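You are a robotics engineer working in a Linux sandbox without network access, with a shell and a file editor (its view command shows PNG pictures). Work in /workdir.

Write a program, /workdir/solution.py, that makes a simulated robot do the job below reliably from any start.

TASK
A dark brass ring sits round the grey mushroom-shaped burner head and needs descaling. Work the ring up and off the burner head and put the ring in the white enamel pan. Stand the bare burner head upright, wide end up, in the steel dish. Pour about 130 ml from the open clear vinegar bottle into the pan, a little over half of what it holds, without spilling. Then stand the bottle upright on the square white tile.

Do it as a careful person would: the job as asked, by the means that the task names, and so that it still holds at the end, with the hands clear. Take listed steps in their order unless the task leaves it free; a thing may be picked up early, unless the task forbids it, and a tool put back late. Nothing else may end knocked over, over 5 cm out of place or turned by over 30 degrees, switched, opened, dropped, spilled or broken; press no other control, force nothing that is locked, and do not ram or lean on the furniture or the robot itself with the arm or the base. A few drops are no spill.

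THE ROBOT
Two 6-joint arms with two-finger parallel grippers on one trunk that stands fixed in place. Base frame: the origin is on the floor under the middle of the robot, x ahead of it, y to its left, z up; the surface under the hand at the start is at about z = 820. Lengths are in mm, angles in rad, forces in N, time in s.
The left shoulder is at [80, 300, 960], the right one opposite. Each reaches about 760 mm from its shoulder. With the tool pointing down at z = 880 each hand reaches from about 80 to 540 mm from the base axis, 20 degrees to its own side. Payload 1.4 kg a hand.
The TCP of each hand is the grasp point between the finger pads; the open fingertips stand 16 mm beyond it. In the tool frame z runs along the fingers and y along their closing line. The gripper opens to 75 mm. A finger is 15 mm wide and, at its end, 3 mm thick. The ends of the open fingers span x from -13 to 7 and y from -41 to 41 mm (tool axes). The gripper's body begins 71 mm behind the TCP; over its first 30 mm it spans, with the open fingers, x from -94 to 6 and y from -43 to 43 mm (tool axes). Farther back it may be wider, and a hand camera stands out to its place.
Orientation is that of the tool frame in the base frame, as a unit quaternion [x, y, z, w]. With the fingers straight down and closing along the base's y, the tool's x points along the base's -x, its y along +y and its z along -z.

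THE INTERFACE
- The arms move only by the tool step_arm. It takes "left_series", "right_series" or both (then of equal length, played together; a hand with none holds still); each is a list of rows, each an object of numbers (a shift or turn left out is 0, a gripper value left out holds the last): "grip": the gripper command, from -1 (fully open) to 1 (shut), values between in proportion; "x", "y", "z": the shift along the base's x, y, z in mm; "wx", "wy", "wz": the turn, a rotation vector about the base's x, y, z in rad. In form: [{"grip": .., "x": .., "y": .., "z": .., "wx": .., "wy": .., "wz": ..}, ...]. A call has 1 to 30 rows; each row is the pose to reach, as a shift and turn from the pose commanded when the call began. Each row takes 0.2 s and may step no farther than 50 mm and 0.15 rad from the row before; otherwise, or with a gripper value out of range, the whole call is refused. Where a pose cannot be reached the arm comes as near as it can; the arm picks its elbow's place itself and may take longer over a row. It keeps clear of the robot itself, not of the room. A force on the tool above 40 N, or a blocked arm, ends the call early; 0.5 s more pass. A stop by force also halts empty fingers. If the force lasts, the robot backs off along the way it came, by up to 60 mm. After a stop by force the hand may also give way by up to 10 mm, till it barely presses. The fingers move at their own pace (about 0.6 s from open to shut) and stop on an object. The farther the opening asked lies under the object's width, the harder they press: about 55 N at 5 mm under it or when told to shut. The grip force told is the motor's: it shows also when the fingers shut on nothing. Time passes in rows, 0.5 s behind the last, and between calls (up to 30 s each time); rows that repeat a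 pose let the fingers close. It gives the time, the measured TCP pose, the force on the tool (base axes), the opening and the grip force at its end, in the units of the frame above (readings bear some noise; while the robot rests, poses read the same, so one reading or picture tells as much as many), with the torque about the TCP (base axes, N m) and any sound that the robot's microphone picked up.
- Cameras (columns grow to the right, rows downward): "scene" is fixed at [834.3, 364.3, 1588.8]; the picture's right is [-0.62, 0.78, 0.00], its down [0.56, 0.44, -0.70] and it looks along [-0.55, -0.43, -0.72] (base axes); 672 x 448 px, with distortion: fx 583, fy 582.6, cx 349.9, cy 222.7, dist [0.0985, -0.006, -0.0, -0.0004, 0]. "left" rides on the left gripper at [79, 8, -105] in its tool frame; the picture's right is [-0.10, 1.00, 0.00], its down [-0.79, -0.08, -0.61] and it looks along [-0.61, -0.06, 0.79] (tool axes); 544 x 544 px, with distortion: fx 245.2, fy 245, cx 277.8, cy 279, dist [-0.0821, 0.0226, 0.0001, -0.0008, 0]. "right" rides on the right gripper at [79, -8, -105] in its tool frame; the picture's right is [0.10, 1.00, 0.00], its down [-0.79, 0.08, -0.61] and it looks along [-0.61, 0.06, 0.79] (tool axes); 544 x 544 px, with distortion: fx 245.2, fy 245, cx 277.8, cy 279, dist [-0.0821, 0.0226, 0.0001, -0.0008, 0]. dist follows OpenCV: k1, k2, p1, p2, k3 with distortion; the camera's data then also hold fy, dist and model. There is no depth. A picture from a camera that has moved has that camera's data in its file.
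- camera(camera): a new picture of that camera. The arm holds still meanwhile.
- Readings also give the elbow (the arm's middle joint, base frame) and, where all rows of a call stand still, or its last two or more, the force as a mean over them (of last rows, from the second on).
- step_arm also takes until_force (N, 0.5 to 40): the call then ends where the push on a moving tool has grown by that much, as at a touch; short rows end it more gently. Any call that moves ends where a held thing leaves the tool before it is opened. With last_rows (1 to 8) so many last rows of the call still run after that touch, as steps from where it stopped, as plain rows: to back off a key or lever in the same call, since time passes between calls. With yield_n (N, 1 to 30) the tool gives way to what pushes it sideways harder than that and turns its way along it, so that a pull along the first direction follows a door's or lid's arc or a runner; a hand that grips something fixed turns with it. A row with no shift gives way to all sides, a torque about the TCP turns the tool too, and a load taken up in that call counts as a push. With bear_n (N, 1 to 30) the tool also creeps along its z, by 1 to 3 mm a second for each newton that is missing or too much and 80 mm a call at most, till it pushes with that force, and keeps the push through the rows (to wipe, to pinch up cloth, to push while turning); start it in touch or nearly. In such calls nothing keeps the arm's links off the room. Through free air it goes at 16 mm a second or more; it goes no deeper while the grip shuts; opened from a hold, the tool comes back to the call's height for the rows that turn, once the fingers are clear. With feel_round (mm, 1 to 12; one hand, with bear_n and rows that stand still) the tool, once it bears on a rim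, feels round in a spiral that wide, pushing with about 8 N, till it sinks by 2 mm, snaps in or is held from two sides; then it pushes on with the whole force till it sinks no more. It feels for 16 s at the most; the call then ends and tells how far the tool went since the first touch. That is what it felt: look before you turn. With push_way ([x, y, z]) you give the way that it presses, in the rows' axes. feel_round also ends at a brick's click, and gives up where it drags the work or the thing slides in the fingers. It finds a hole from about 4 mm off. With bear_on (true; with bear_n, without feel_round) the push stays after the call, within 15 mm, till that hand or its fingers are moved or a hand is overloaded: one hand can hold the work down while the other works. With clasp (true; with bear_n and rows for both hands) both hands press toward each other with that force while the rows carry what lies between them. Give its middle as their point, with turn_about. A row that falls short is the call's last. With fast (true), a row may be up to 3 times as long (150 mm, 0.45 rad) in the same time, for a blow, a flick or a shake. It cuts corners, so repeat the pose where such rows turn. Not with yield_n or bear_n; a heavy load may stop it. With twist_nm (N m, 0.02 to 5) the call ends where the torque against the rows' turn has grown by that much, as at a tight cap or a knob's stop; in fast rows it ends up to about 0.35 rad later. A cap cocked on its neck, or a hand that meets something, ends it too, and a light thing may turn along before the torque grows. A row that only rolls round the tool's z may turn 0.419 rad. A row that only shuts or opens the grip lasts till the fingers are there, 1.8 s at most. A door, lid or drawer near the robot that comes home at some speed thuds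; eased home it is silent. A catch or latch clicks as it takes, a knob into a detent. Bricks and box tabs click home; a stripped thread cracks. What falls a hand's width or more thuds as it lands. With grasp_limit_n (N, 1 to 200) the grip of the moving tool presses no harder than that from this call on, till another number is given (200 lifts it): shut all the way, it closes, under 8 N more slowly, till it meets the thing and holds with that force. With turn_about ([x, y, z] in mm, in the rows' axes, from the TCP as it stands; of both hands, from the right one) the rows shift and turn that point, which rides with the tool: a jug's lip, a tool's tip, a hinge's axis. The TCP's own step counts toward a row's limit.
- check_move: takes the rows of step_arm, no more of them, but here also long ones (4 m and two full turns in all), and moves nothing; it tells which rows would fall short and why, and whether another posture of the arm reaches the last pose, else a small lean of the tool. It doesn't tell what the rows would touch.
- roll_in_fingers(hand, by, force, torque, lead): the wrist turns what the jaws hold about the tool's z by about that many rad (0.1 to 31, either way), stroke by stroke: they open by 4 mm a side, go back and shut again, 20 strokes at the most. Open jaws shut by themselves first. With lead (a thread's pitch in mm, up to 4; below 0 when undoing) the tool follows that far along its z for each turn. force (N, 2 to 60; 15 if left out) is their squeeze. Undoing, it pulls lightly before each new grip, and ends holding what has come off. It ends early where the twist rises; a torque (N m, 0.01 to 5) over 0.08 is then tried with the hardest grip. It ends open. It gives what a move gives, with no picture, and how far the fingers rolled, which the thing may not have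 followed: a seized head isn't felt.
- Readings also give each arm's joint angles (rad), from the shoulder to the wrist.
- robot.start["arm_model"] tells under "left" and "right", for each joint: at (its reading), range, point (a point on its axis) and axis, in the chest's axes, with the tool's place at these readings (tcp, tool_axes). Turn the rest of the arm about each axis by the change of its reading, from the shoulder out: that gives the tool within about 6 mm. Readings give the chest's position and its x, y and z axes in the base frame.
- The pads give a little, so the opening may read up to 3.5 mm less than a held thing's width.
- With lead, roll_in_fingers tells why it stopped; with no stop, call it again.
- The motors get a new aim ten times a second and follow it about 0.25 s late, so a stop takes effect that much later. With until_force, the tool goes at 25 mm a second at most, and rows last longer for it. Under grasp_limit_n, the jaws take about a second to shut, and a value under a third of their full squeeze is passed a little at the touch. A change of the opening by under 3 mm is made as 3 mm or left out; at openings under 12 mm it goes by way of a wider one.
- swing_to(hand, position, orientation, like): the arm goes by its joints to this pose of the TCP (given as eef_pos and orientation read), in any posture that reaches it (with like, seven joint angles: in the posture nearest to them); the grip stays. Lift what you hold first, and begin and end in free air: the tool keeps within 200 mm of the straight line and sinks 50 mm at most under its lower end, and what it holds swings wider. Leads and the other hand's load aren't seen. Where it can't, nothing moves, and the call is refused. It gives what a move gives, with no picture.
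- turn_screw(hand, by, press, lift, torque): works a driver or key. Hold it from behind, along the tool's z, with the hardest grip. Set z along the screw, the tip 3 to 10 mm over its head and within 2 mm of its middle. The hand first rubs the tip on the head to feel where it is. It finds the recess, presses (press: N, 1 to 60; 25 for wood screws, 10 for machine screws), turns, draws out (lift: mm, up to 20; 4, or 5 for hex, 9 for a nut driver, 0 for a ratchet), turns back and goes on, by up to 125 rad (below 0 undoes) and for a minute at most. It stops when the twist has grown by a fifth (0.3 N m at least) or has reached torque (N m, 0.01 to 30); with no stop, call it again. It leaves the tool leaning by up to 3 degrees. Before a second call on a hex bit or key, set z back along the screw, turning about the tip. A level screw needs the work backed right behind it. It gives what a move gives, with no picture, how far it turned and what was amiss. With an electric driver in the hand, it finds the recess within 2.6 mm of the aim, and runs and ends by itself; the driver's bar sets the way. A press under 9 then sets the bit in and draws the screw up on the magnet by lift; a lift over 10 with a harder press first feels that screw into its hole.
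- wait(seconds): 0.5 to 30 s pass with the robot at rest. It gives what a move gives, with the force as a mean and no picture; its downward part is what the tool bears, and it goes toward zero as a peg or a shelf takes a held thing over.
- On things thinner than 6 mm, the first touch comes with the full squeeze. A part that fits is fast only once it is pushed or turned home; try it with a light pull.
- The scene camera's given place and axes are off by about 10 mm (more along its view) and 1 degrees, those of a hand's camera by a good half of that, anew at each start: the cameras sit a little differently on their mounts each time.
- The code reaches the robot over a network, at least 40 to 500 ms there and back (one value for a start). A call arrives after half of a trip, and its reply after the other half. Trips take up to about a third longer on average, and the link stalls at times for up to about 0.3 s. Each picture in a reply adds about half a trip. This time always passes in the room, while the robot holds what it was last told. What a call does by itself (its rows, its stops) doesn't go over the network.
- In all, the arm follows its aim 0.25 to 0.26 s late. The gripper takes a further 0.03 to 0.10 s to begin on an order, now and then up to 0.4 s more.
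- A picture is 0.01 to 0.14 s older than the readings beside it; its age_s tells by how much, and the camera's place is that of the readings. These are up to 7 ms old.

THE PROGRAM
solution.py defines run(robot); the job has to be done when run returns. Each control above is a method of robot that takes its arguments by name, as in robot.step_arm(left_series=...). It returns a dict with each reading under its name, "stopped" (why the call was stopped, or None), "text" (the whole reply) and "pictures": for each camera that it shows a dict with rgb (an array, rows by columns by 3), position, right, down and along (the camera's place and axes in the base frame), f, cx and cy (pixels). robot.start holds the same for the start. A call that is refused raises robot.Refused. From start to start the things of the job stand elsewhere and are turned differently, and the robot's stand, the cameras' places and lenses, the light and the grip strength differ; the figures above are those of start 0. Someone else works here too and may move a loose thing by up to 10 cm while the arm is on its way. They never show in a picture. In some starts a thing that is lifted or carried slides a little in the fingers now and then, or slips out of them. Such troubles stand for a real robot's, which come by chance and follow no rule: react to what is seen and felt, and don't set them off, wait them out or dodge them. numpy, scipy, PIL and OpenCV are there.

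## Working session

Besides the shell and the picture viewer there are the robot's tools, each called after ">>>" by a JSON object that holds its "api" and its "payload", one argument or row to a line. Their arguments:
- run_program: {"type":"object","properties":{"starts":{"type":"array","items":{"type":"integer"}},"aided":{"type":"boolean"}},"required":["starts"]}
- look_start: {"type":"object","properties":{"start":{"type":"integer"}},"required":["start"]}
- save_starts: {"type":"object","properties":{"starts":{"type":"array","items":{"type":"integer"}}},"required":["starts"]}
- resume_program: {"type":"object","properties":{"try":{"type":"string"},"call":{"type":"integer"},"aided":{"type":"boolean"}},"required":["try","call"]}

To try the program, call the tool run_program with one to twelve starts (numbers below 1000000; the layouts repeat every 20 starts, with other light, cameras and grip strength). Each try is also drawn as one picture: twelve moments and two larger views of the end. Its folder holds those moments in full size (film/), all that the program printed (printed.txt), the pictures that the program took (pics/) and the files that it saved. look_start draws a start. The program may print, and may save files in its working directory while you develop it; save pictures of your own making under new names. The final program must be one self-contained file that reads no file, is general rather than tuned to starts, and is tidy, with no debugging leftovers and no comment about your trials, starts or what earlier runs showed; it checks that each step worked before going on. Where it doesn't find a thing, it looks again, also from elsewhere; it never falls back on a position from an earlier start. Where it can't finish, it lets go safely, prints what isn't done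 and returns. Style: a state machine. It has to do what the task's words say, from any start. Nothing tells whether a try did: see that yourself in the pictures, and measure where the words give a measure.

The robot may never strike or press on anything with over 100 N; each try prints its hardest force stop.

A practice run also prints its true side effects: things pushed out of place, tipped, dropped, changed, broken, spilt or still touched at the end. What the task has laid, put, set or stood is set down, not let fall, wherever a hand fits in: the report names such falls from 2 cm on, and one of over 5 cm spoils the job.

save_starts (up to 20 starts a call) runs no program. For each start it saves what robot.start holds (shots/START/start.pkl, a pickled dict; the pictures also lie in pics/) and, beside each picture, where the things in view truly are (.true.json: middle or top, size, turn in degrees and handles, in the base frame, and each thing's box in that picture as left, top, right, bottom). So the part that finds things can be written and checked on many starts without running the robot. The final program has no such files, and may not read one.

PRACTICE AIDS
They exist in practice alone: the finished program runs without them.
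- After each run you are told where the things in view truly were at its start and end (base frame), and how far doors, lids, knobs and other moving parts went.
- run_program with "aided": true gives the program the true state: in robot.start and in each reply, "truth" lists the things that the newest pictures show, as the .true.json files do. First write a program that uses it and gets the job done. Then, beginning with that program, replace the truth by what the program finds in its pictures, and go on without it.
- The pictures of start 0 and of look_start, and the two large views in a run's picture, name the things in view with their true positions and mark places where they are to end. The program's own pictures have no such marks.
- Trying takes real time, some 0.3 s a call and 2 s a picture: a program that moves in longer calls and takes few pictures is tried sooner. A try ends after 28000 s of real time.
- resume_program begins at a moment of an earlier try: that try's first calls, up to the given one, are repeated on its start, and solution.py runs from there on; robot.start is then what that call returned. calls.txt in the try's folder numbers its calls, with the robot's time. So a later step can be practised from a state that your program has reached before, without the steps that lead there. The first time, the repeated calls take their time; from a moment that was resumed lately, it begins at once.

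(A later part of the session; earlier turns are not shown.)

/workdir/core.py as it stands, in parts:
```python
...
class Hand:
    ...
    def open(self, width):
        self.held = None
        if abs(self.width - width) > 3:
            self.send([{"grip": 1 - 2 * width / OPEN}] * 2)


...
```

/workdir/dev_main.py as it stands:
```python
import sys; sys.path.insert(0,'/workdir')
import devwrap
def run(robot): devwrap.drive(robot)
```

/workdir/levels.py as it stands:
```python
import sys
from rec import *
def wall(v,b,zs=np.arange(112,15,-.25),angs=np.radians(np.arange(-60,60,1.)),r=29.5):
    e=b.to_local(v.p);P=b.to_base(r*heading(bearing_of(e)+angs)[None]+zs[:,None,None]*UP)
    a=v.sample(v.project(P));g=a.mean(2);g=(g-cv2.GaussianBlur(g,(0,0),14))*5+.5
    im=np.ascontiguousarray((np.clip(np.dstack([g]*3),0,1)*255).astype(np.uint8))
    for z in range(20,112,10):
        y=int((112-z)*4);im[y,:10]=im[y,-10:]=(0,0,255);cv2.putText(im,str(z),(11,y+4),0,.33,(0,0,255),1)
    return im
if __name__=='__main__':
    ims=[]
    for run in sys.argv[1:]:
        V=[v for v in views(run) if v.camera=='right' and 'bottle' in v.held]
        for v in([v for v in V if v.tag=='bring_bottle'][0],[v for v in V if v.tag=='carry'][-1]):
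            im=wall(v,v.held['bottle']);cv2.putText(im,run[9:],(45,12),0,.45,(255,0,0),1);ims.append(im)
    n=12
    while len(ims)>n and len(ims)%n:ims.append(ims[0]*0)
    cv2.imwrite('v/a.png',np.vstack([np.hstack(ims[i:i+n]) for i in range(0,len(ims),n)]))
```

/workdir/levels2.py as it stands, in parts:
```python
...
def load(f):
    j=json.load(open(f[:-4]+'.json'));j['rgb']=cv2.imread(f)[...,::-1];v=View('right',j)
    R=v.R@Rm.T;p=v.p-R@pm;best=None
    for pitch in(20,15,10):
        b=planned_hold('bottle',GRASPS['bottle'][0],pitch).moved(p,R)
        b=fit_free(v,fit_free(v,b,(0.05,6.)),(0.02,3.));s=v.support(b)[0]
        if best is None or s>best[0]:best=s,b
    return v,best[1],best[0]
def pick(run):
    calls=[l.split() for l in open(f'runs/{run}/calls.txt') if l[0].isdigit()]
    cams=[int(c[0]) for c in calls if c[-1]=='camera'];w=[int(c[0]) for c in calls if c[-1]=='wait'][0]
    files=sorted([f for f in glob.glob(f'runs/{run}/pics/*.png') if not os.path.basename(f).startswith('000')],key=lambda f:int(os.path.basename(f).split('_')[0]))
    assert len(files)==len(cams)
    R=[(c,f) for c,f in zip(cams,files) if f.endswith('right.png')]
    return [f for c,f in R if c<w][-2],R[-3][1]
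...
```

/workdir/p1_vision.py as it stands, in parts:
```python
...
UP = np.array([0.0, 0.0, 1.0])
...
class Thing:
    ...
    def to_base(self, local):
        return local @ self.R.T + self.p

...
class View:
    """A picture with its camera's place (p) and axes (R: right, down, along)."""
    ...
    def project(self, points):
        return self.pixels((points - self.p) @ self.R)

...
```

View /workdir/v/a.png

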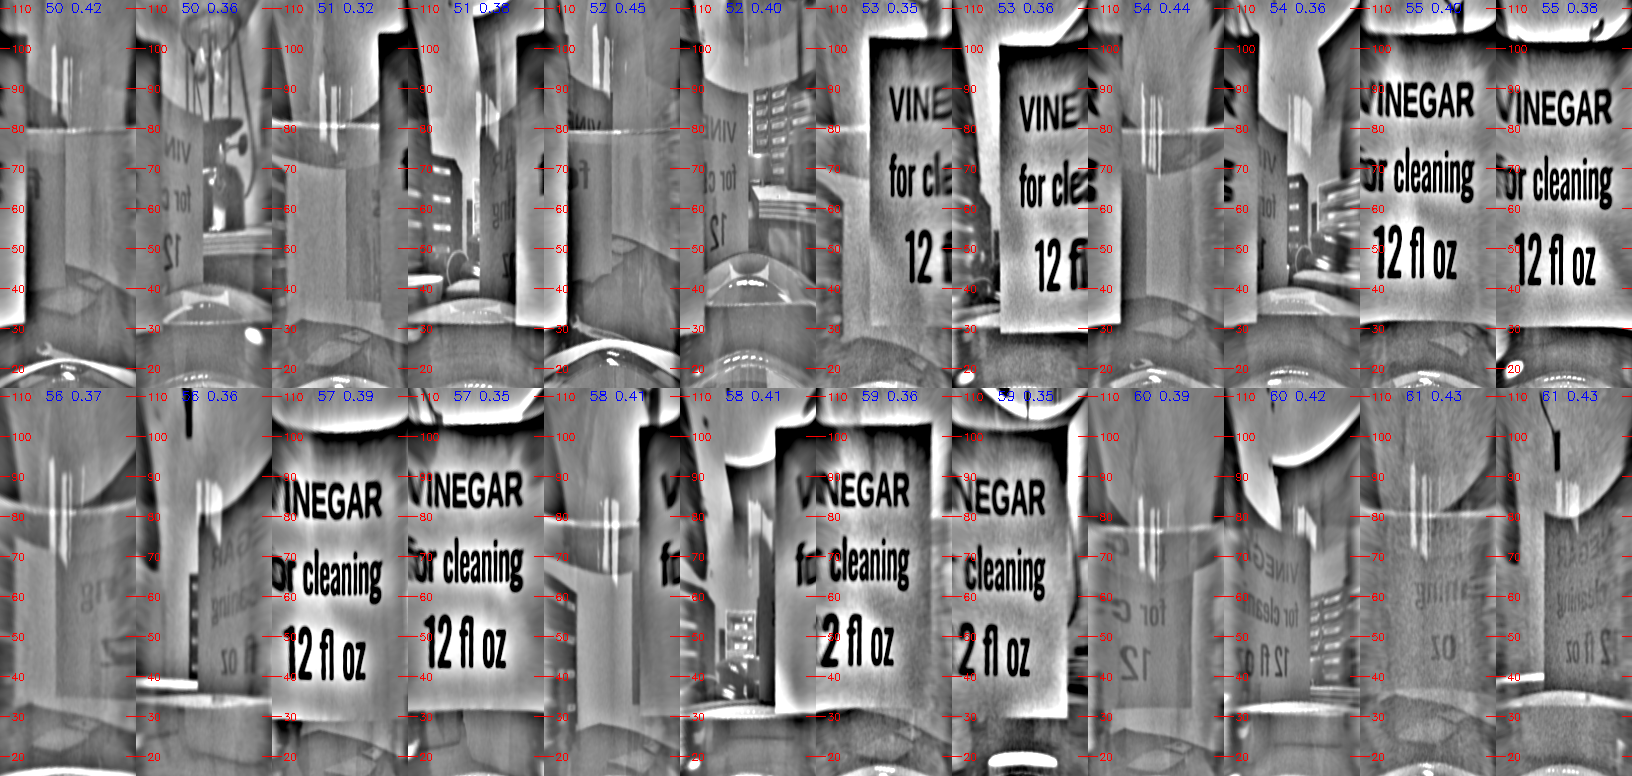

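```bash
cd /workdir; cat > levels3.py <<'EOF'
"""bottle level before/after seen from the left camera (for bottles whose label faces the right one)"""
import sys,glob,json,os
from levels2 import *
def pairs(run):
    calls=[l.split() for l in open(f'runs/{run}/calls.txt') if l[0].isdigit()]
    cams=[int(c[0]) for c in calls if c[-1]=='camera'];w=[int(c[0]) for c in calls if c[-1]=='wait'][0]
    files=sorted([f for f in glob.glob(f'runs/{run}/pics/*.png') if not os.path.basename(f).startswith('000')],key=lambda f:int(os.path.basename(f).split('_')[0]))
    R=[k for k,f in enumerate(files) if f.endswith('right.png')]
    return [(files[k],files[k-1]) for k in([k for k in R if cams[k]<w][-2],R[-4])]
ims=[]
for run in sys.argv[1:]:
    for fr,fl in pairs(run):
        v,b,s=load(fr);j=json.load(open(fl[:-4]+'.json'));j['rgb']=cv2.imread(fl)[...,::-1];u=View('left',j)
        c=u.project(b.to_base(70*UP));x,y=int(c[0]),int(c[1])
        im=cv2.copyMakeBorder(cv2.imread(fl),200,200,200,200,0)[y+200-80:y+200+80,x+200-60:x+200+60][::-1,::-1]
        im=cv2.resize(im,None,fx=3.3,fy=3.3,interpolation=cv2.INTER_CUBIC);im=(255*(im/255.)**.75).astype(np.uint8)
        cv2.putText(im,run[9:],(5,16),0,.6,(0,255,255),1);ims.append(im)
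cv2.imwrite('v/a.png',np.vstack([np.hstack(ims[i:i+4]) for i in range(0,len(ims),4)]))
EOF
python levels3.py 018_start53 018_start55 018_start57 018_start59 && echo ok
```

```text
ok
```

View /workdir/v/a.png

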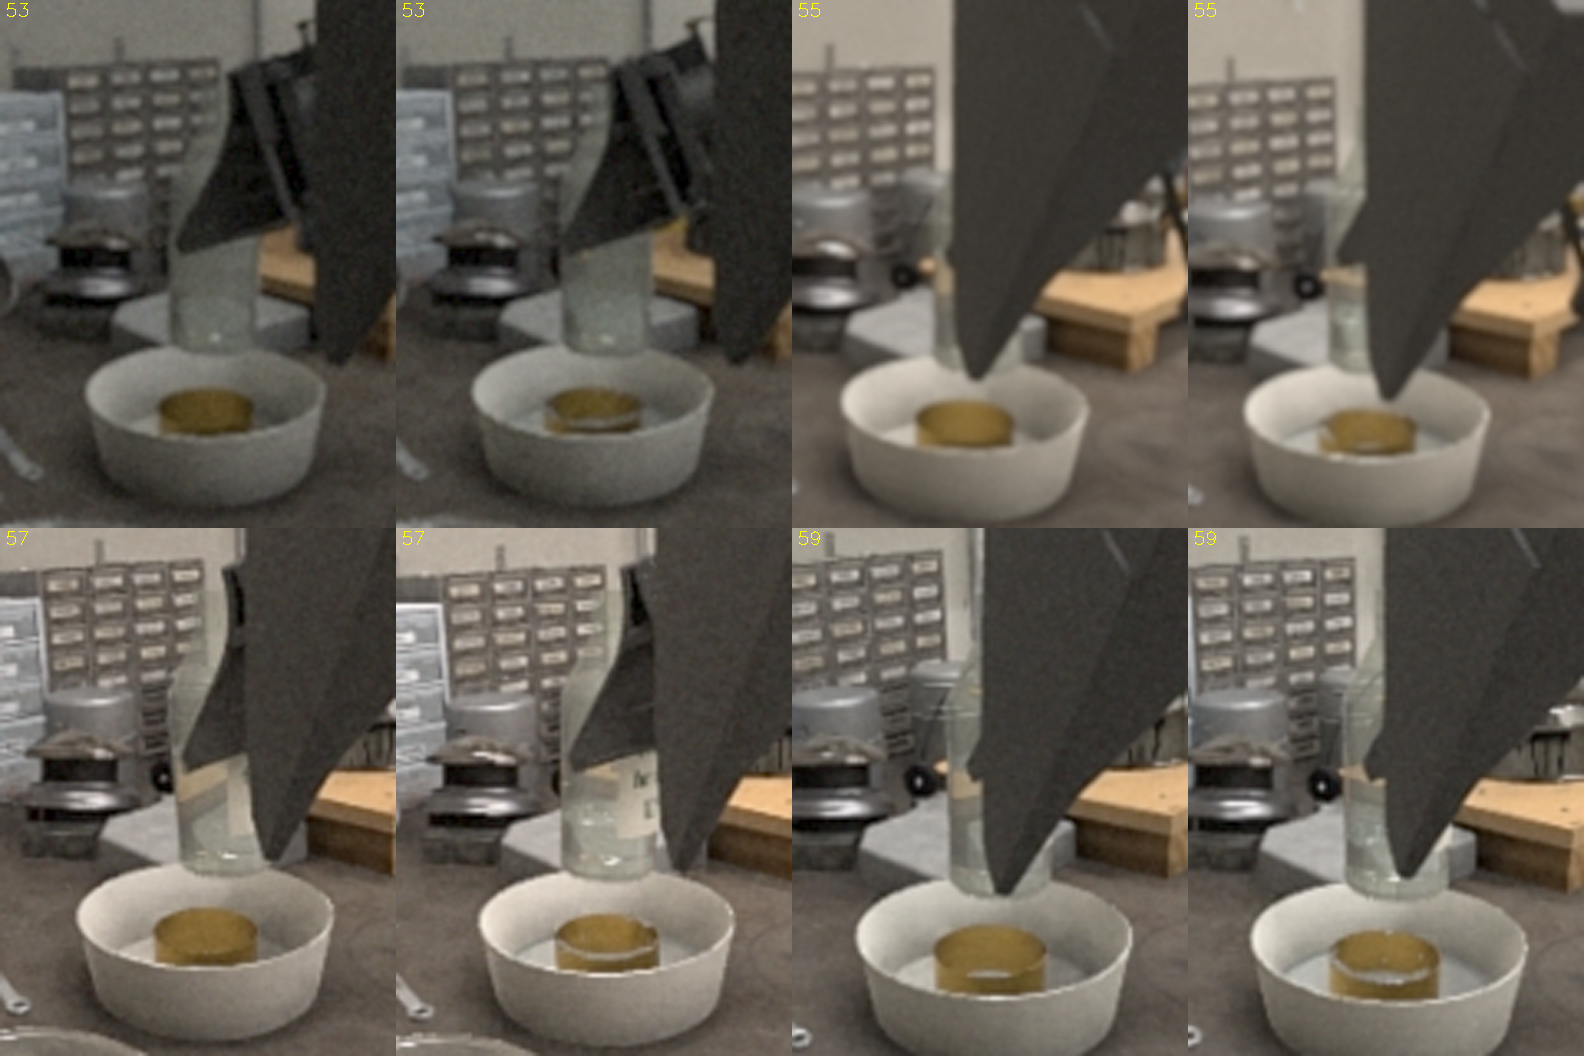

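>>> {"api": "run_program", "payload": {
  "starts": [62,63,64,65,66,67,68,69,170,271,372,473]
}}

```text
start 62: the program ran to its end; ended at 192 s after 144 calls; force stops 0; side effects: none; picture: runs/019_start62/film.png
truly, at the start (base frame, mm): brass collar middle [500.0, 0.0, 837.0], turned -90.0 degrees; enamel soaking pan middle [630.0, 10.0, 848.0], turned -90.0 degrees; stove burner head middle [500.0, 0.0, 845.0], turned -90.0 degrees; steel parts dish middle [505.0, 202.0, 841.0], turned -160.0 degrees; vinegar bottle middle [582.0, -169.0, 907.0], turned -93.0 degrees; glue drip tile middle [473.0, -273.0, 823.0], turned 113.0 degrees; vinegar bottle cap middle [560.0, -250.0, 827.0], turned -90.0 degrees; vice jaw middle [418.0, 480.0, 890.0], slid to 0.0 (shut 0.0, open 80.0); vice screw bar middle [343.0, 480.0, 866.0], turned to 0.0 degrees (shut 0.0, open 200.0); half-inch spanner middle [742.0, 170.0, 823.0], turned 1.0 degrees; three-eighths spanner middle [742.0, 120.0, 823.0], turned -6.0 degrees; pressure lantern middle [790.0, -350.0, 1052.0], turned -90.0 degrees; plywood work stand middle [800.0, -369.0, 852.0], turned -84.0 degrees; lantern bail middle [820.0, -392.0, 1003.0], turned to -0.0 degrees (shut 0.0, open 160.0); hard foam pad middle [830.0, -128.0, 840.0], turned -90.0 degrees
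truly, at the end (base frame, mm): brass collar middle [633.0, 13.0, 841.0], turned -101.0 degrees; enamel soaking pan middle [630.0, 10.0, 848.0], turned -90.0 degrees; stove burner head middle [506.0, 203.0, 859.0], turned -90.0 degrees; steel parts dish middle [505.0, 202.0, 841.0], turned -160.0 degrees; vinegar bottle middle [477.0, -274.0, 913.0], turned -104.0 degrees; glue drip tile middle [473.0, -273.0, 823.0], turned 114.0 degrees; vinegar bottle cap middle [560.0, -250.0, 827.0], turned -90.0 degrees; vice jaw middle [418.0, 480.0, 890.0], slid to 0.0 (shut 0.0, open 80.0); vice screw bar middle [343.0, 480.0, 866.0], turned to 0.0 degrees (shut 0.0, open 200.0); filler cap middle [713.0, -353.0, 968.0], turned -90.0 degrees; looped generator tube middle [780.0, -354.0, 1069.0], turned -90.0 degrees; lantern mantle middle [801.0, -326.0, 1089.0], turned -90.0 degrees; generator jam nut middle [792.0, -356.0, 1023.0], turned to 0.0 degrees (shut 0.0, open 1440.0); left mantle holder middle [801.0, -328.0, 1112.0], turned to 0.0 degrees (shut 0.0, open 8.0)
truly, parts that move: vice jaw slides from 0 (shut) to 80 (open) mm: 0 at the start, 0 to 0 on the way, 0 at the end; vice screw bar turns from 0 (shut) to 200 (open) degrees: 0 at the start, 0 to 0 on the way, 0 at the end; lantern bail turns from 0 (shut) to 160 (open) degrees: -0 at the start, -0 to -0 on the way, -0 at the end; generator jam nut turns from 0 (shut) to 1440 (open) degrees: 0 at the start, 0 to 0 on the way, 0 at the end; left mantle holder turns from 0 (shut) to 8 (open) degrees: 0 at the start, 0 to 0 on the way, 0 at the end; fuel valve wheel turns from 0 (shut) to 180 (open) degrees: 0 at the start, 0 to 0 on the way, 0 at the end
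About 133 ml have been poured.

start 63: the program ran to its end; ended at 300 s after 219 calls; force stops 0; side effects: none; picture: runs/019_start63/film.png
truly, at the start (base frame, mm): brass collar middle [550.0, 0.0, 837.0], turned -90.0 degrees; enamel soaking pan middle [680.0, 10.0, 848.0], turned -90.0 degrees; stove burner head middle [550.0, 0.0, 845.0], turned -90.0 degrees; steel parts dish middle [494.0, 136.0, 841.0], turned 10.0 degrees; vinegar bottle middle [580.0, -161.0, 907.0], turned -160.0 degrees; glue drip tile middle [468.0, -185.0, 823.0], turned 103.0 degrees; vice screw bar middle [393.0, 480.0, 866.0], turned to 0.0 degrees (shut 0.0, open 200.0); vice jaw middle [468.0, 480.0, 890.0], slid to 0.0 (shut 0.0, open 80.0); vinegar bottle cap middle [610.0, -250.0, 827.0], turned -90.0 degrees; filler cap middle [763.0, -353.0, 968.0], turned -90.0 degrees; half-inch spanner middle [792.0, 170.0, 823.0], turned 1.0 degrees; three-eighths spanner middle [792.0, 120.0, 823.0], turned -6.0 degrees
truly, at the end (base frame, mm): brass collar middle [681.0, 8.0, 841.0], turned -95.0 degrees; enamel soaking pan middle [680.0, 9.0, 848.0], turned -90.0 degrees; stove burner head middle [498.0, 136.0, 859.0], turned 149.0 degrees; steel parts dish middle [494.0, 136.0, 841.0], turned 11.0 degrees; vinegar bottle middle [465.0, -187.0, 913.0], turned -163.0 degrees; glue drip tile middle [468.0, -185.0, 823.0], turned 103.0 degrees; vice screw bar middle [393.0, 480.0, 866.0], turned to 0.0 degrees (shut 0.0, open 200.0); vice jaw middle [468.0, 480.0, 890.0], slid to 0.0 (shut 0.0, open 80.0); vinegar bottle cap middle [610.0, -250.0, 827.0], turned -90.0 degrees; filler cap middle [763.0, -353.0, 968.0], turned -90.0 degrees
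truly, parts that move: vice screw bar turns from 0 (shut) to 200 (open) degrees: 0 at the start, 0 to 0 on the way, 0 at the end; vice jaw slides from 0 (shut) to 80 (open) mm: 0 at the start, 0 to 0 on the way, 0 at the end; generator jam nut turns from 0 (shut) to 1440 (open) degrees: 0 at the start, 0 to 0 on the way, 0 at the end; left mantle holder turns from 0 (shut) to 8 (open) degrees: 0 at the start, 0 to 0 on the way, 0 at the end; lantern bail turns from 0 (shut) to 160 (open) degrees: -0 at the start, -0 to -0 on the way, -0 at the end
carry: stopped in row 13 (right hand): the held thing left the tool; the commanded pose is now the measured one
About 131 ml have been poured.

start 64: the program ran to its end; ended at 183 s after 140 calls; force stops 0; side effects: none; picture: runs/019_start64/film.png
truly, at the start (base frame, mm): brass collar middle [550.0, 0.0, 837.0], turned -90.0 degrees; enamel soaking pan middle [680.0, 10.0, 848.0], turned -90.0 degrees; stove burner head middle [550.0, 0.0, 845.0], turned -90.0 degrees; steel parts dish middle [616.0, 201.0, 841.0], turned 3.0 degrees; vinegar bottle middle [641.0, -172.0, 907.0], turned -151.0 degrees; glue drip tile middle [498.0, -222.0, 823.0], turned -43.0 degrees; vice screw bar middle [393.0, 480.0, 866.0], turned to 0.0 degrees (shut 0.0, open 200.0); vice jaw middle [468.0, 480.0, 890.0], slid to 0.0 (shut 0.0, open 80.0); vinegar bottle cap middle [610.0, -250.0, 827.0], turned -90.0 degrees; filler cap middle [763.0, -353.0, 968.0], turned -90.0 degrees; half-inch spanner middle [792.0, 170.0, 823.0], turned 1.0 degrees; three-eighths spanner middle [792.0, 120.0, 823.0], turned -6.0 degrees
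truly, at the end (base frame, mm): brass collar middle [679.0, 10.0, 841.0], turned -84.0 degrees; enamel soaking pan middle [678.0, 8.0, 848.0], turned -89.0 degrees; stove burner head middle [620.0, 201.0, 859.0], turned -91.0 degrees; steel parts dish middle [616.0, 201.0, 841.0], turned 3.0 degrees; vinegar bottle middle [501.0, -224.0, 913.0], turned -153.0 degrees; glue drip tile middle [498.0, -222.0, 823.0], turned -43.0 degrees; vice screw bar middle [393.0, 480.0, 866.0], turned to 0.0 degrees (shut 0.0, open 200.0); vice jaw middle [468.0, 480.0, 890.0], slid to 0.0 (shut 0.0, open 80.0); vinegar bottle cap middle [610.0, -250.0, 827.0], turned -90.0 degrees; filler cap middle [763.0, -353.0, 968.0], turned -90.0 degrees
truly, parts that move: vice screw bar turns from 0 (shut) to 200 (open) degrees: 0 at the start, 0 to 0 on the way, 0 at the end; vice jaw slides from 0 (shut) to 80 (open) mm: 0 at the start, 0 to 0 on the way, 0 at the end; generator jam nut turns from 0 (shut) to 1440 (open) degrees: 0 at the start, 0 to 0 on the way, 0 at the end; lantern bail turns from 0 (shut) to 160 (open) degrees: -0 at the start, -0 to -0 on the way, -0 at the end; left mantle holder turns from 0 (shut) to 8 (open) degrees: 0 at the start, 0 to 0 on the way, 0 at the end; fuel valve wheel turns from 0 (shut) to 180 (open) degrees: 0 at the start, 0 to 0 on the way, 0 at the end
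About 135 ml have been poured.

start 65: the program ran to its end; ended at 256 s after 147 calls; force stops 0; side effects: none; picture: runs/019_start65/film.png
truly, at the start (base frame, mm): brass collar middle [550.0, 0.0, 837.0], turned -90.0 degrees; enamel soaking pan middle [680.0, 10.0, 848.0], turned -90.0 degrees; stove burner head middle [550.0, 0.0, 845.0], turned -90.0 degrees; steel parts dish middle [558.0, 209.0, 841.0], turned -107.0 degrees; vinegar bottle middle [579.0, -163.0, 907.0], turned 75.0 degrees; glue drip tile middle [466.0, -130.0, 823.0], turned 4.0 degrees; vice screw bar middle [393.0, 480.0, 866.0], turned to 0.0 degrees (shut 0.0, open 200.0); vice jaw middle [468.0, 480.0, 890.0], slid to 0.0 (shut 0.0, open 80.0); vinegar bottle cap middle [610.0, -250.0, 827.0], turned -90.0 degrees; filler cap middle [763.0, -353.0, 968.0], turned -90.0 degrees; half-inch spanner middle [792.0, 170.0, 823.0], turned 1.0 degrees
truly, at the end (base frame, mm): brass collar middle [680.0, 11.0, 841.0], turned -85.0 degrees; enamel soaking pan middle [679.0, 11.0, 848.0], turned -90.0 degrees; stove burner head middle [558.0, 210.0, 859.0], turned -90.0 degrees; steel parts dish middle [558.0, 209.0, 841.0], turned -107.0 degrees; vinegar bottle middle [466.0, -130.0, 913.0], turned 83.0 degrees; glue drip tile middle [466.0, -130.0, 823.0], turned 4.0 degrees; vice screw bar middle [393.0, 480.0, 866.0], turned to 0.0 degrees (shut 0.0, open 200.0); vice jaw middle [468.0, 480.0, 890.0], slid to 0.0 (shut 0.0, open 80.0); vinegar bottle cap middle [610.0, -250.0, 827.0], turned -90.0 degrees; filler cap middle [763.0, -353.0, 968.0], turned -90.0 degrees
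truly, parts that move: vice screw bar turns from 0 (shut) to 200 (open) degrees: 0 at the start, 0 to 0 on the way, 0 at the end; vice jaw slides from 0 (shut) to 80 (open) mm: 0 at the start, 0 to 0 on the way, 0 at the end; generator jam nut turns from 0 (shut) to 1440 (open) degrees: 0 at the start, 0 to 0 on the way, 0 at the end; left mantle holder turns from 0 (shut) to 8 (open) degrees: 0 at the start, 0 to 0 on the way, 0 at the end
About 131 ml have been poured.

start 66: the program ran to its end; ended at 190 s after 146 calls; force stops 0; side effects: none; picture: runs/019_start66/film.png
truly, at the start (base frame, mm): brass collar middle [500.0, 50.0, 837.0], turned -90.0 degrees; enamel soaking pan middle [630.0, 60.0, 848.0], turned -90.0 degrees; stove burner head middle [500.0, 50.0, 845.0], turned -90.0 degrees; steel parts dish middle [530.0, 220.0, 841.0], turned -90.0 degrees; vinegar bottle middle [580.0, -111.0, 907.0], turned 6.0 degrees; glue drip tile middle [421.0, -173.0, 823.0], turned -138.0 degrees; vice jaw middle [418.0, 530.0, 890.0], slid to 0.0 (shut 0.0, open 80.0); filler cap middle [713.0, -303.0, 968.0], turned -90.0 degrees; half-inch spanner middle [742.0, 220.0, 823.0], turned 1.0 degrees; three-eighths spanner middle [742.0, 170.0, 823.0], turned -6.0 degrees; plywood work stand middle [800.0, -319.0, 852.0], turned -84.0 degrees; pressure lantern middle [790.0, -300.0, 1052.0], turned -90.0 degrees; looped generator tube middle [780.0, -304.0, 1069.0], turned -90.0 degrees; brass hand pump middle [680.0, -630.0, 830.0], turned 90.0 degrees; lantern bail middle [820.0, -342.0, 1003.0], turned to -0.0 degrees (shut 0.0, open 160.0)
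truly, at the end (base frame, mm): brass collar middle [631.0, 61.0, 841.0], turned -94.0 degrees; enamel soaking pan middle [630.0, 60.0, 848.0], turned -90.0 degrees; stove burner head middle [530.0, 221.0, 859.0], turned -90.0 degrees; steel parts dish middle [530.0, 220.0, 841.0], turned -90.0 degrees; vinegar bottle middle [426.0, -174.0, 913.0], turned 15.0 degrees; glue drip tile middle [421.0, -173.0, 823.0], turned -138.0 degrees; vinegar bottle cap middle [560.0, -200.0, 827.0], turned -90.0 degrees; vice jaw middle [418.0, 530.0, 890.0], slid to 0.0 (shut 0.0, open 80.0); vice screw bar middle [343.0, 530.0, 866.0], turned to 0.0 degrees (shut 0.0, open 200.0); filler cap middle [713.0, -303.0, 968.0], turned -90.0 degrees; looped generator tube middle [780.0, -304.0, 1069.0], turned -90.0 degrees; lantern mantle middle [801.0, -276.0, 1089.0], turned -90.0 degrees; half-inch spanner middle [742.0, 220.0, 823.0], turned 1.0 degrees; three-eighths spanner middle [742.0, 170.0, 823.0], turned -6.0 degrees; lantern mantle middle [801.0, -319.0, 1088.0], turned -90.0 degrees
truly, parts that move: vice jaw slides from 0 (shut) to 80 (open) mm: 0 at the start, 0 to 0 on the way, 0 at the end; lantern bail turns from 0 (shut) to 160 (open) degrees: -0 at the start, -0 to -0 on the way, -0 at the end; vice screw bar turns from 0 (shut) to 200 (open) degrees: 0 at the start, 0 to 0 on the way, 0 at the end; generator jam nut turns from 0 (shut) to 1440 (open) degrees: 0 at the start, 0 to 0 on the way, 0 at the end; left mantle holder turns from 0 (shut) to 8 (open) degrees: 0 at the start, 0 to 0 on the way, 0 at the end; fuel valve wheel turns from 0 (shut) to 180 (open) degrees: 0 at the start, 0 to 0 on the way, 0 at the end
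About 130 ml have been poured.

start 67: the program ran to its end; ended at 257 s after 148 calls; force stops 0; side effects: none; picture: runs/019_start67/film.png
truly, at the start (base frame, mm): brass collar middle [450.0, -50.0, 837.0], turned -90.0 degrees; enamel soaking pan middle [580.0, -40.0, 848.0], turned -90.0 degrees; stove burner head middle [450.0, -50.0, 845.0], turned -90.0 degrees; steel parts dish middle [389.0, 85.0, 841.0], turned 79.0 degrees; vinegar bottle middle [537.0, -213.0, 907.0], turned 71.0 degrees; glue drip tile middle [411.0, -289.0, 823.0], turned 55.0 degrees; vinegar bottle cap middle [510.0, -300.0, 827.0], turned -90.0 degrees; vice jaw middle [368.0, 430.0, 890.0], slid to 0.0 (shut 0.0, open 80.0); half-inch spanner middle [692.0, 120.0, 823.0], turned 1.0 degrees; filler cap middle [663.0, -403.0, 968.0], turned -90.0 degrees; three-eighths spanner middle [692.0, 70.0, 823.0], turned -6.0 degrees; steel stove plate middle [850.0, 280.0, 824.0], turned -96.0 degrees; pressure lantern middle [740.0, -400.0, 1052.0], turned -90.0 degrees; plywood work stand middle [750.0, -419.0, 852.0], turned -84.0 degrees; hard foam pad middle [780.0, -178.0, 840.0], turned -90.0 degrees; looped generator tube middle [730.0, -404.0, 1069.0], turned -90.0 degrees
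truly, at the end (base frame, mm): brass collar middle [582.0, -40.0, 841.0], turned -83.0 degrees; enamel soaking pan middle [580.0, -40.0, 848.0], turned -90.0 degrees; stove burner head middle [392.0, 87.0, 859.0], turned -63.0 degrees; steel parts dish middle [389.0, 85.0, 841.0], turned 79.0 degrees; vinegar bottle middle [413.0, -289.0, 913.0], turned 42.0 degrees; glue drip tile middle [411.0, -289.0, 823.0], turned 55.0 degrees; vice jaw middle [368.0, 430.0, 890.0], slid to 0.0 (shut 0.0, open 80.0); vinegar bottle cap middle [510.0, -300.0, 827.0], turned -90.0 degrees; filler cap middle [663.0, -403.0, 968.0], turned -90.0 degrees; half-inch spanner middle [692.0, 120.0, 823.0], turned 1.0 degrees; looped generator tube middle [730.0, -404.0, 1069.0], turned -90.0 degrees; lantern mantle middle [751.0, -376.0, 1089.0], turned -90.0 degrees; left mantle holder middle [751.0, -378.0, 1112.0], turned to 0.0 degrees (shut 0.0, open 8.0); generator jam nut middle [742.0, -406.0, 1023.0], turned to 0.0 degrees (shut 0.0, open 1440.0); three-eighths spanner middle [692.0, 70.0, 823.0], turned -6.0 degrees; lantern mantle middle [751.0, -419.0, 1088.0], turned -90.0 degrees
truly, parts that move: vice jaw slides from 0 (shut) to 80 (open) mm: 0 at the start, 0 to 0 on the way, 0 at the end; fuel valve wheel turns from 0 (shut) to 180 (open) degrees: 0 at the start, 0 to 0 on the way, 0 at the end; left mantle holder turns from 0 (shut) to 8 (open) degrees: 0 at the start, 0 to 0 on the way, 0 at the end; generator jam nut turns from 0 (shut) to 1440 (open) degrees: 0 at the start, 0 to 0 on the way, 0 at the end; vice screw bar turns from 0 (shut) to 200 (open) degrees: 0 at the start, 0 to 0 on the way, 0 at the end; lantern bail turns from 0 (shut) to 160 (open) degrees: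 -0 at the start, -0 to -0 on the way, -0 at the end
About 137 ml have been poured.

start 68: the program ran to its end; ended at 192 s after 148 calls; force stops 0; side effects: none; picture: runs/019_start68/film.png
truly, at the start (base frame, mm): brass collar middle [550.0, -50.0, 837.0], turned -90.0 degrees; enamel soaking pan middle [680.0, -40.0, 848.0], turned -90.0 degrees; stove burner head middle [550.0, -50.0, 845.0], turned -90.0 degrees; steel parts dish middle [592.0, 137.0, 841.0], turned -180.0 degrees; vinegar bottle middle [620.0, -203.0, 907.0], turned -31.0 degrees; glue drip tile middle [506.0, -244.0, 823.0], turned -68.0 degrees; vice screw bar middle [393.0, 430.0, 866.0], turned to 0.0 degrees (shut 0.0, open 200.0); vice jaw middle [468.0, 430.0, 890.0], slid to 0.0 (shut 0.0, open 80.0); vinegar bottle cap middle [610.0, -300.0, 827.0], turned -90.0 degrees; filler cap middle [763.0, -403.0, 968.0], turned -90.0 degrees
truly, at the end (base frame, mm): brass collar middle [681.0, -41.0, 841.0], turned -94.0 degrees; enamel soaking pan middle [680.0, -40.0, 848.0], turned -90.0 degrees; stove burner head middle [590.0, 138.0, 859.0], turned -93.0 degrees; steel parts dish middle [592.0, 137.0, 841.0], turned -180.0 degrees; vinegar bottle middle [509.0, -248.0, 913.0], turned -34.0 degrees; glue drip tile middle [506.0, -244.0, 823.0], turned -68.0 degrees; vice screw bar middle [393.0, 430.0, 866.0], turned to 0.0 degrees (shut 0.0, open 200.0); vice jaw middle [468.0, 430.0, 890.0], slid to 0.0 (shut 0.0, open 80.0); vinegar bottle cap middle [610.0, -300.0, 827.0], turned -90.0 degrees; filler cap middle [763.0, -403.0, 968.0], turned -90.0 degrees
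truly, parts that move: vice screw bar turns from 0 (shut) to 200 (open) degrees: 0 at the start, 0 to 0 on the way, 0 at the end; vice jaw slides from 0 (shut) to 80 (open) mm: 0 at the start, 0 to 0 on the way, 0 at the end; generator jam nut turns from 0 (shut) to 1440 (open) degrees: 0 at the start, 0 to 0 on the way, 0 at the end; left mantle holder turns from 0 (shut) to 8 (open) degrees: 0 at the start, 0 to 0 on the way, 0 at the end; lantern bail turns from 0 (shut) to 160 (open) degrees: -0 at the start, -0 to -0 on the way, -0 at the end; fuel valve wheel turns from 0 (shut) to 180 (open) degrees: 0 at the start, 0 to 0 on the way, 0 at the end
About 135 ml have been poured.

start 69: the program ran to its end; ended at 203 s after 143 calls; force stops 0; side effects: none; picture: runs/019_start69/film.png
truly, at the start (base frame, mm): brass collar middle [550.0, -100.0, 837.0], turned -90.0 degrees; enamel soaking pan middle [680.0, -90.0, 848.0], turned -90.0 degrees; stove burner head middle [550.0, -100.0, 845.0], turned -90.0 degrees; steel parts dish middle [492.0, 24.0, 841.0], turned -176.0 degrees; vinegar bottle middle [655.0, -236.0, 907.0], turned -97.0 degrees; glue drip tile middle [486.0, -291.0, 823.0], turned -82.0 degrees; vice screw bar middle [393.0, 380.0, 866.0], turned to 0.0 degrees (shut 0.0, open 200.0); vice jaw middle [468.0, 380.0, 890.0], slid to 0.0 (shut 0.0, open 80.0); vinegar bottle cap middle [610.0, -350.0, 827.0], turned -90.0 degrees; filler cap middle [763.0, -453.0, 968.0], turned -90.0 degrees
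truly, at the end (base frame, mm): brass collar middle [682.0, -92.0, 841.0], turned -94.0 degrees; enamel soaking pan middle [680.0, -90.0, 848.0], turned -90.0 degrees; stove burner head middle [491.0, 22.0, 859.0], turned -75.0 degrees; steel parts dish middle [492.0, 24.0, 841.0], turned -176.0 degrees; vinegar bottle middle [491.0, -294.0, 913.0], turned -104.0 degrees; glue drip tile middle [486.0, -291.0, 823.0], turned -82.0 degrees; vice screw bar middle [393.0, 380.0, 866.0], turned to 0.0 degrees (shut 0.0, open 200.0); vice jaw middle [468.0, 380.0, 890.0], slid to 0.0 (shut 0.0, open 80.0); vinegar bottle cap middle [610.0, -350.0, 827.0], turned -90.0 degrees
truly, parts that move: vice screw bar turns from 0 (shut) to 200 (open) degrees: 0 at the start, 0 to 0 on the way, 0 at the end; vice jaw slides from 0 (shut) to 80 (open) mm: 0 at the start, 0 to 0 on the way, 0 at the end; generator jam nut turns from 0 (shut) to 1440 (open) degrees: 0 at the start, 0 to 0 on the way, 0 at the end; left mantle holder turns from 0 (shut) to 8 (open) degrees: 0 at the start, 0 to 0 on the way, 0 at the end; lantern bail turns from 0 (shut) to 160 (open) degrees: -0 at the start, -0 to -0 on the way, -0 at the end; fuel valve wheel turns from 0 (shut) to 180 (open) degrees: 0 at the start, 0 to 0 on the way, 0 at the end
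About 133 ml have been poured.

start 170: the program ran to its end; ended at 222 s after 140 calls; force stops 0; side effects: none; picture: runs/019_start170/film.png
truly, at the start (base frame, mm): brass collar middle [500.0, 0.0, 837.0], turned -90.0 degrees; enamel soaking pan middle [630.0, 10.0, 848.0], turned -90.0 degrees; stove burner head middle [500.0, 0.0, 845.0], turned -90.0 degrees; steel parts dish middle [489.0, 186.0, 841.0], turned -95.0 degrees; vinegar bottle middle [601.0, -164.0, 907.0], turned -94.0 degrees; glue drip tile middle [422.0, -264.0, 823.0], turned -31.0 degrees; vinegar bottle cap middle [560.0, -250.0, 827.0], turned -90.0 degrees; vice jaw middle [418.0, 480.0, 890.0], slid to 0.0 (shut 0.0, open 80.0); vice screw bar middle [343.0, 480.0, 866.0], turned to 0.0 degrees (shut 0.0, open 200.0); filler cap middle [713.0, -353.0, 968.0], turned -90.0 degrees; half-inch spanner middle [742.0, 170.0, 823.0], turned 1.0 degrees; three-eighths spanner middle [742.0, 120.0, 823.0], turned -6.0 degrees; pressure lantern middle [790.0, -350.0, 1052.0], turned -90.0 degrees; plywood work stand middle [800.0, -369.0, 852.0], turned -84.0 degrees; looped generator tube middle [780.0, -354.0, 1069.0], turned -90.0 degrees; lantern bail middle [820.0, -392.0, 1003.0], turned to -0.0 degrees (shut 0.0, open 160.0)
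truly, at the end (base frame, mm): brass collar middle [632.0, 10.0, 841.0], turned -103.0 degrees; enamel soaking pan middle [630.0, 10.0, 848.0], turned -90.0 degrees; stove burner head middle [490.0, 186.0, 859.0], turned -91.0 degrees; steel parts dish middle [489.0, 186.0, 841.0], turned -95.0 degrees; vinegar bottle middle [427.0, -266.0, 913.0], turned -122.0 degrees; glue drip tile middle [422.0, -264.0, 823.0], turned -31.0 degrees; vinegar bottle cap middle [560.0, -250.0, 827.0], turned -90.0 degrees; vice jaw middle [418.0, 480.0, 890.0], slid to 0.0 (shut 0.0, open 80.0); vice screw bar middle [343.0, 480.0, 866.0], turned to 0.0 degrees (shut 0.0, open 200.0); filler cap middle [713.0, -353.0, 968.0], turned -90.0 degrees; looped generator tube middle [780.0, -354.0, 1069.0], turned -90.0 degrees; lantern mantle middle [801.0, -326.0, 1089.0], turned -90.0 degrees; generator jam nut middle [792.0, -356.0, 1023.0], turned to 0.0 degrees (shut 0.0, open 1440.0); left mantle holder middle [801.0, -328.0, 1112.0], turned to 0.0 degrees (shut 0.0, open 8.0); half-inch spanner middle [742.0, 170.0, 823.0], turned 1.0 degrees
truly, parts that move: vice jaw slides from 0 (shut) to 80 (open) mm: 0 at the start, 0 to 0 on the way, 0 at the end; vice screw bar turns from 0 (shut) to 200 (open) degrees: 0 at the start, 0 to 0 on the way, 0 at the end; lantern bail turns from 0 (shut) to 160 (open) degrees: -0 at the start, -0 to -0 on the way, -0 at the end; generator jam nut turns from 0 (shut) to 1440 (open) degrees: 0 at the start, 0 to 0 on the way, 0 at the end; left mantle holder turns from 0 (shut) to 8 (open) degrees: 0 at the start, 0 to 0 on the way, 0 at the end; fuel valve wheel turns from 0 (shut) to 180 (open) degrees: 0 at the start, 0 to 0 on the way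, 0 at the end
About 134 ml have been poured.

start 271: the program ran to its end; ended at 197 s after 145 calls; force stops 0; side effects: none; picture: runs/019_start271/film.png
truly, at the start (base frame, mm): brass collar middle [450.0, 0.0, 837.0], turned -90.0 degrees; enamel soaking pan middle [580.0, 10.0, 848.0], turned -90.0 degrees; stove burner head middle [450.0, 0.0, 845.0], turned -90.0 degrees; steel parts dish middle [451.0, 207.0, 841.0], turned 169.0 degrees; vinegar bottle middle [573.0, -129.0, 907.0], turned 132.0 degrees; glue drip tile middle [375.0, -160.0, 823.0], turned -64.0 degrees; vinegar bottle cap middle [510.0, -250.0, 827.0], turned -90.0 degrees; vice jaw middle [368.0, 480.0, 890.0], slid to 0.0 (shut 0.0, open 80.0); filler cap middle [663.0, -353.0, 968.0], turned -90.0 degrees; half-inch spanner middle [692.0, 170.0, 823.0], turned 1.0 degrees; three-eighths spanner middle [692.0, 120.0, 823.0], turned -6.0 degrees; pressure lantern middle [740.0, -350.0, 1052.0], turned -90.0 degrees; plywood work stand middle [750.0, -369.0, 852.0], turned -84.0 degrees; fuel valve wheel middle [754.0, -426.0, 989.0], turned to 0.0 degrees (shut 0.0, open 180.0); lantern bail middle [770.0, -392.0, 1003.0], turned to -0.0 degrees (shut 0.0, open 160.0); hard foam pad middle [780.0, -128.0, 840.0], turned -90.0 degrees
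truly, at the end (base frame, mm): brass collar middle [580.0, 9.0, 841.0], turned -88.0 degrees; enamel soaking pan middle [580.0, 10.0, 848.0], turned -90.0 degrees; stove burner head middle [447.0, 208.0, 859.0], turned -95.0 degrees; steel parts dish middle [451.0, 207.0, 841.0], turned 169.0 degrees; vinegar bottle middle [378.0, -158.0, 913.0], turned 105.0 degrees; glue drip tile middle [375.0, -160.0, 823.0], turned -64.0 degrees; vinegar bottle cap middle [510.0, -250.0, 827.0], turned -90.0 degrees; vice jaw middle [368.0, 480.0, 890.0], slid to 0.0 (shut 0.0, open 80.0); vice screw bar middle [293.0, 480.0, 866.0], turned to 0.0 degrees (shut 0.0, open 200.0); filler cap middle [663.0, -353.0, 968.0], turned -90.0 degrees; looped generator tube middle [730.0, -354.0, 1069.0], turned -90.0 degrees; lantern mantle middle [751.0, -326.0, 1089.0], turned -90.0 degrees; generator jam nut middle [742.0, -356.0, 1023.0], turned to 0.0 degrees (shut 0.0, open 1440.0); half-inch spanner middle [692.0, 170.0, 823.0], turned 1.0 degrees; left mantle holder middle [751.0, -328.0, 1112.0], turned to 0.0 degrees (shut 0.0, open 8.0); three-eighths spanner middle [692.0, 120.0, 823.0], turned -6.0 degrees
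truly, parts that move: vice jaw slides from 0 (shut) to 80 (open) mm: 0 at the start, 0 to 0 on the way, 0 at the end; fuel valve wheel turns from 0 (shut) to 180 (open) degrees: 0 at the start, 0 to 0 on the way, 0 at the end; lantern bail turns from 0 (shut) to 160 (open) degrees: -0 at the start, -0 to -0 on the way, -0 at the end; vice screw bar turns from 0 (shut) to 200 (open) degrees: 0 at the start, 0 to 0 on the way, 0 at the end; generator jam nut turns from 0 (shut) to 1440 (open) degrees: 0 at the start, 0 to 0 on the way, 0 at the end; left mantle holder turns from 0 (shut) to 8 (open) degrees: 0 at the start, 0 to 0 on the way, 0 at the end
About 136 ml have been poured.

start 372: the program ran to its end; ended at 221 s after 138 calls; force stops 0; side effects: none; picture: runs/019_start372/film.png
truly, at the start (base frame, mm): brass collar middle [450.0, 0.0, 837.0], turned -90.0 degrees; enamel soaking pan middle [580.0, 10.0, 848.0], turned -90.0 degrees; stove burner head middle [450.0, 0.0, 845.0], turned -90.0 degrees; steel parts dish middle [480.0, 199.0, 841.0], turned -104.0 degrees; vinegar bottle middle [523.0, -168.0, 907.0], turned -87.0 degrees; glue drip tile middle [367.0, -210.0, 823.0], turned -172.0 degrees; vinegar bottle cap middle [510.0, -250.0, 827.0], turned -90.0 degrees; vice jaw middle [368.0, 480.0, 890.0], slid to 0.0 (shut 0.0, open 80.0); vice screw bar middle [293.0, 480.0, 866.0], turned to 0.0 degrees (shut 0.0, open 200.0); half-inch spanner middle [692.0, 170.0, 823.0], turned 1.0 degrees; pressure lantern middle [740.0, -350.0, 1052.0], turned -90.0 degrees; three-eighths spanner middle [692.0, 120.0, 823.0], turned -6.0 degrees; plywood work stand middle [750.0, -369.0, 852.0], turned -84.0 degrees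; fuel valve wheel middle [754.0, -426.0, 989.0], turned to 0.0 degrees (shut 0.0, open 180.0); lantern bail middle [770.0, -392.0, 1003.0], turned to -0.0 degrees (shut 0.0, open 160.0); hard foam pad middle [780.0, -128.0, 840.0], turned -90.0 degrees
truly, at the end (base frame, mm): brass collar middle [579.0, 8.0, 841.0], turned -87.0 degrees; enamel soaking pan middle [580.0, 10.0, 848.0], turned -90.0 degrees; stove burner head middle [480.0, 199.0, 859.0], turned -96.0 degrees; steel parts dish middle [480.0, 199.0, 841.0], turned -104.0 degrees; vinegar bottle middle [373.0, -208.0, 913.0], turned -116.0 degrees; glue drip tile middle [367.0, -210.0, 823.0], turned -172.0 degrees; vinegar bottle cap middle [510.0, -250.0, 827.0], turned -90.0 degrees; vice jaw middle [368.0, 480.0, 890.0], slid to 0.0 (shut 0.0, open 80.0); vice screw bar middle [293.0, 480.0, 866.0], turned to 0.0 degrees (shut 0.0, open 200.0); filler cap middle [663.0, -353.0, 968.0], turned -90.0 degrees; looped generator tube middle [730.0, -354.0, 1069.0], turned -90.0 degrees; lantern mantle middle [751.0, -326.0, 1089.0], turned -90.0 degrees; generator jam nut middle [742.0, -356.0, 1023.0], turned to 0.0 degrees (shut 0.0, open 1440.0); left mantle holder middle [751.0, -328.0, 1112.0], turned to 0.0 degrees (shut 0.0, open 8.0); half-inch spanner middle [692.0, 170.0, 823.0], turned 1.0 degrees; lantern mantle middle [751.0, -369.0, 1088.0], turned -90.0 degrees
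truly, parts that move: vice jaw slides from 0 (shut) to 80 (open) mm: 0 at the start, 0 to 0 on the way, 0 at the end; vice screw bar turns from 0 (shut) to 200 (open) degrees: 0 at the start, 0 to 0 on the way, 0 at the end; fuel valve wheel turns from 0 (shut) to 180 (open) degrees: 0 at the start, 0 to 0 on the way, 0 at the end; lantern bail turns from 0 (shut) to 160 (open) degrees: -0 at the start, -0 to -0 on the way, -0 at the end; generator jam nut turns from 0 (shut) to 1440 (open) degrees: 0 at the start, 0 to 0 on the way, 0 at the end; right mantle holder turns from 0 (shut) to 8 (open) degrees: -0 at the start, -0 to -0 on the way, -0 at the end; left mantle holder turns from 0 (shut) to 8 (open) degrees: 0 at the start, 0 to 0 on the way, 0 at the end
About 136 ml have been poured.

start 473: the program ran to its end; ended at 233 s after 143 calls; force stops 0; side effects: none; picture: runs/019_start473/film.png
truly, at the start (base frame, mm): brass collar middle [550.0, -50.0, 837.0], turned -90.0 degrees; enamel soaking pan middle [680.0, -40.0, 848.0], turned -90.0 degrees; stove burner head middle [550.0, -50.0, 845.0], turned -90.0 degrees; steel parts dish middle [545.0, 155.0, 841.0], turned 156.0 degrees; vinegar bottle middle [621.0, -176.0, 907.0], turned 77.0 degrees; glue drip tile middle [490.0, -277.0, 823.0], turned -55.0 degrees; vice screw bar middle [393.0, 430.0, 866.0], turned to 0.0 degrees (shut 0.0, open 200.0); vice jaw middle [468.0, 430.0, 890.0], slid to 0.0 (shut 0.0, open 80.0); vinegar bottle cap middle [610.0, -300.0, 827.0], turned -90.0 degrees; filler cap middle [763.0, -403.0, 968.0], turned -90.0 degrees
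truly, at the end (base frame, mm): brass collar middle [680.0, -43.0, 841.0], turned -85.0 degrees; enamel soaking pan middle [680.0, -40.0, 848.0], turned -90.0 degrees; stove burner head middle [542.0, 157.0, 859.0], turned -101.0 degrees; steel parts dish middle [545.0, 155.0, 841.0], turned 156.0 degrees; vinegar bottle middle [493.0, -277.0, 913.0], turned 67.0 degrees; glue drip tile middle [490.0, -277.0, 823.0], turned -55.0 degrees; vice screw bar middle [393.0, 430.0, 866.0], turned to 0.0 degrees (shut 0.0, open 200.0); vice jaw middle [468.0, 430.0, 890.0], slid to 0.0 (shut 0.0, open 80.0); vinegar bottle cap middle [610.0, -300.0, 827.0], turned -90.0 degrees; filler cap middle [763.0, -403.0, 968.0], turned -90.0 degrees
truly, parts that move: vice screw bar turns from 0 (shut) to 200 (open) degrees: 0 at the start, 0 to 0 on the way, 0 at the end; vice jaw slides from 0 (shut) to 80 (open) mm: 0 at the start, 0 to 0 on the way, 0 at the end; generator jam nut turns from 0 (shut) to 1440 (open) degrees: 0 at the start, 0 to 0 on the way, 0 at the end; left mantle holder turns from 0 (shut) to 8 (open) degrees: 0 at the start, 0 to 0 on the way, 0 at the end; fuel valve wheel turns from 0 (shut) to 180 (open) degrees: 0 at the start, 0 to 0 on the way, 0 at the end; lantern bail turns from 0 (shut) to 160 (open) degrees: -0 at the start, -0 to -0 on the way, -0 at the end
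About 129 ml have been poured.
```

```bash
cd /workdir; cp core.py old/core_019.py; python levels2.py $(ls runs | grep ^019) && cp v/a.png v/l19.png && echo ok; cp dev_main.py solution.py
```

```text
ok
```

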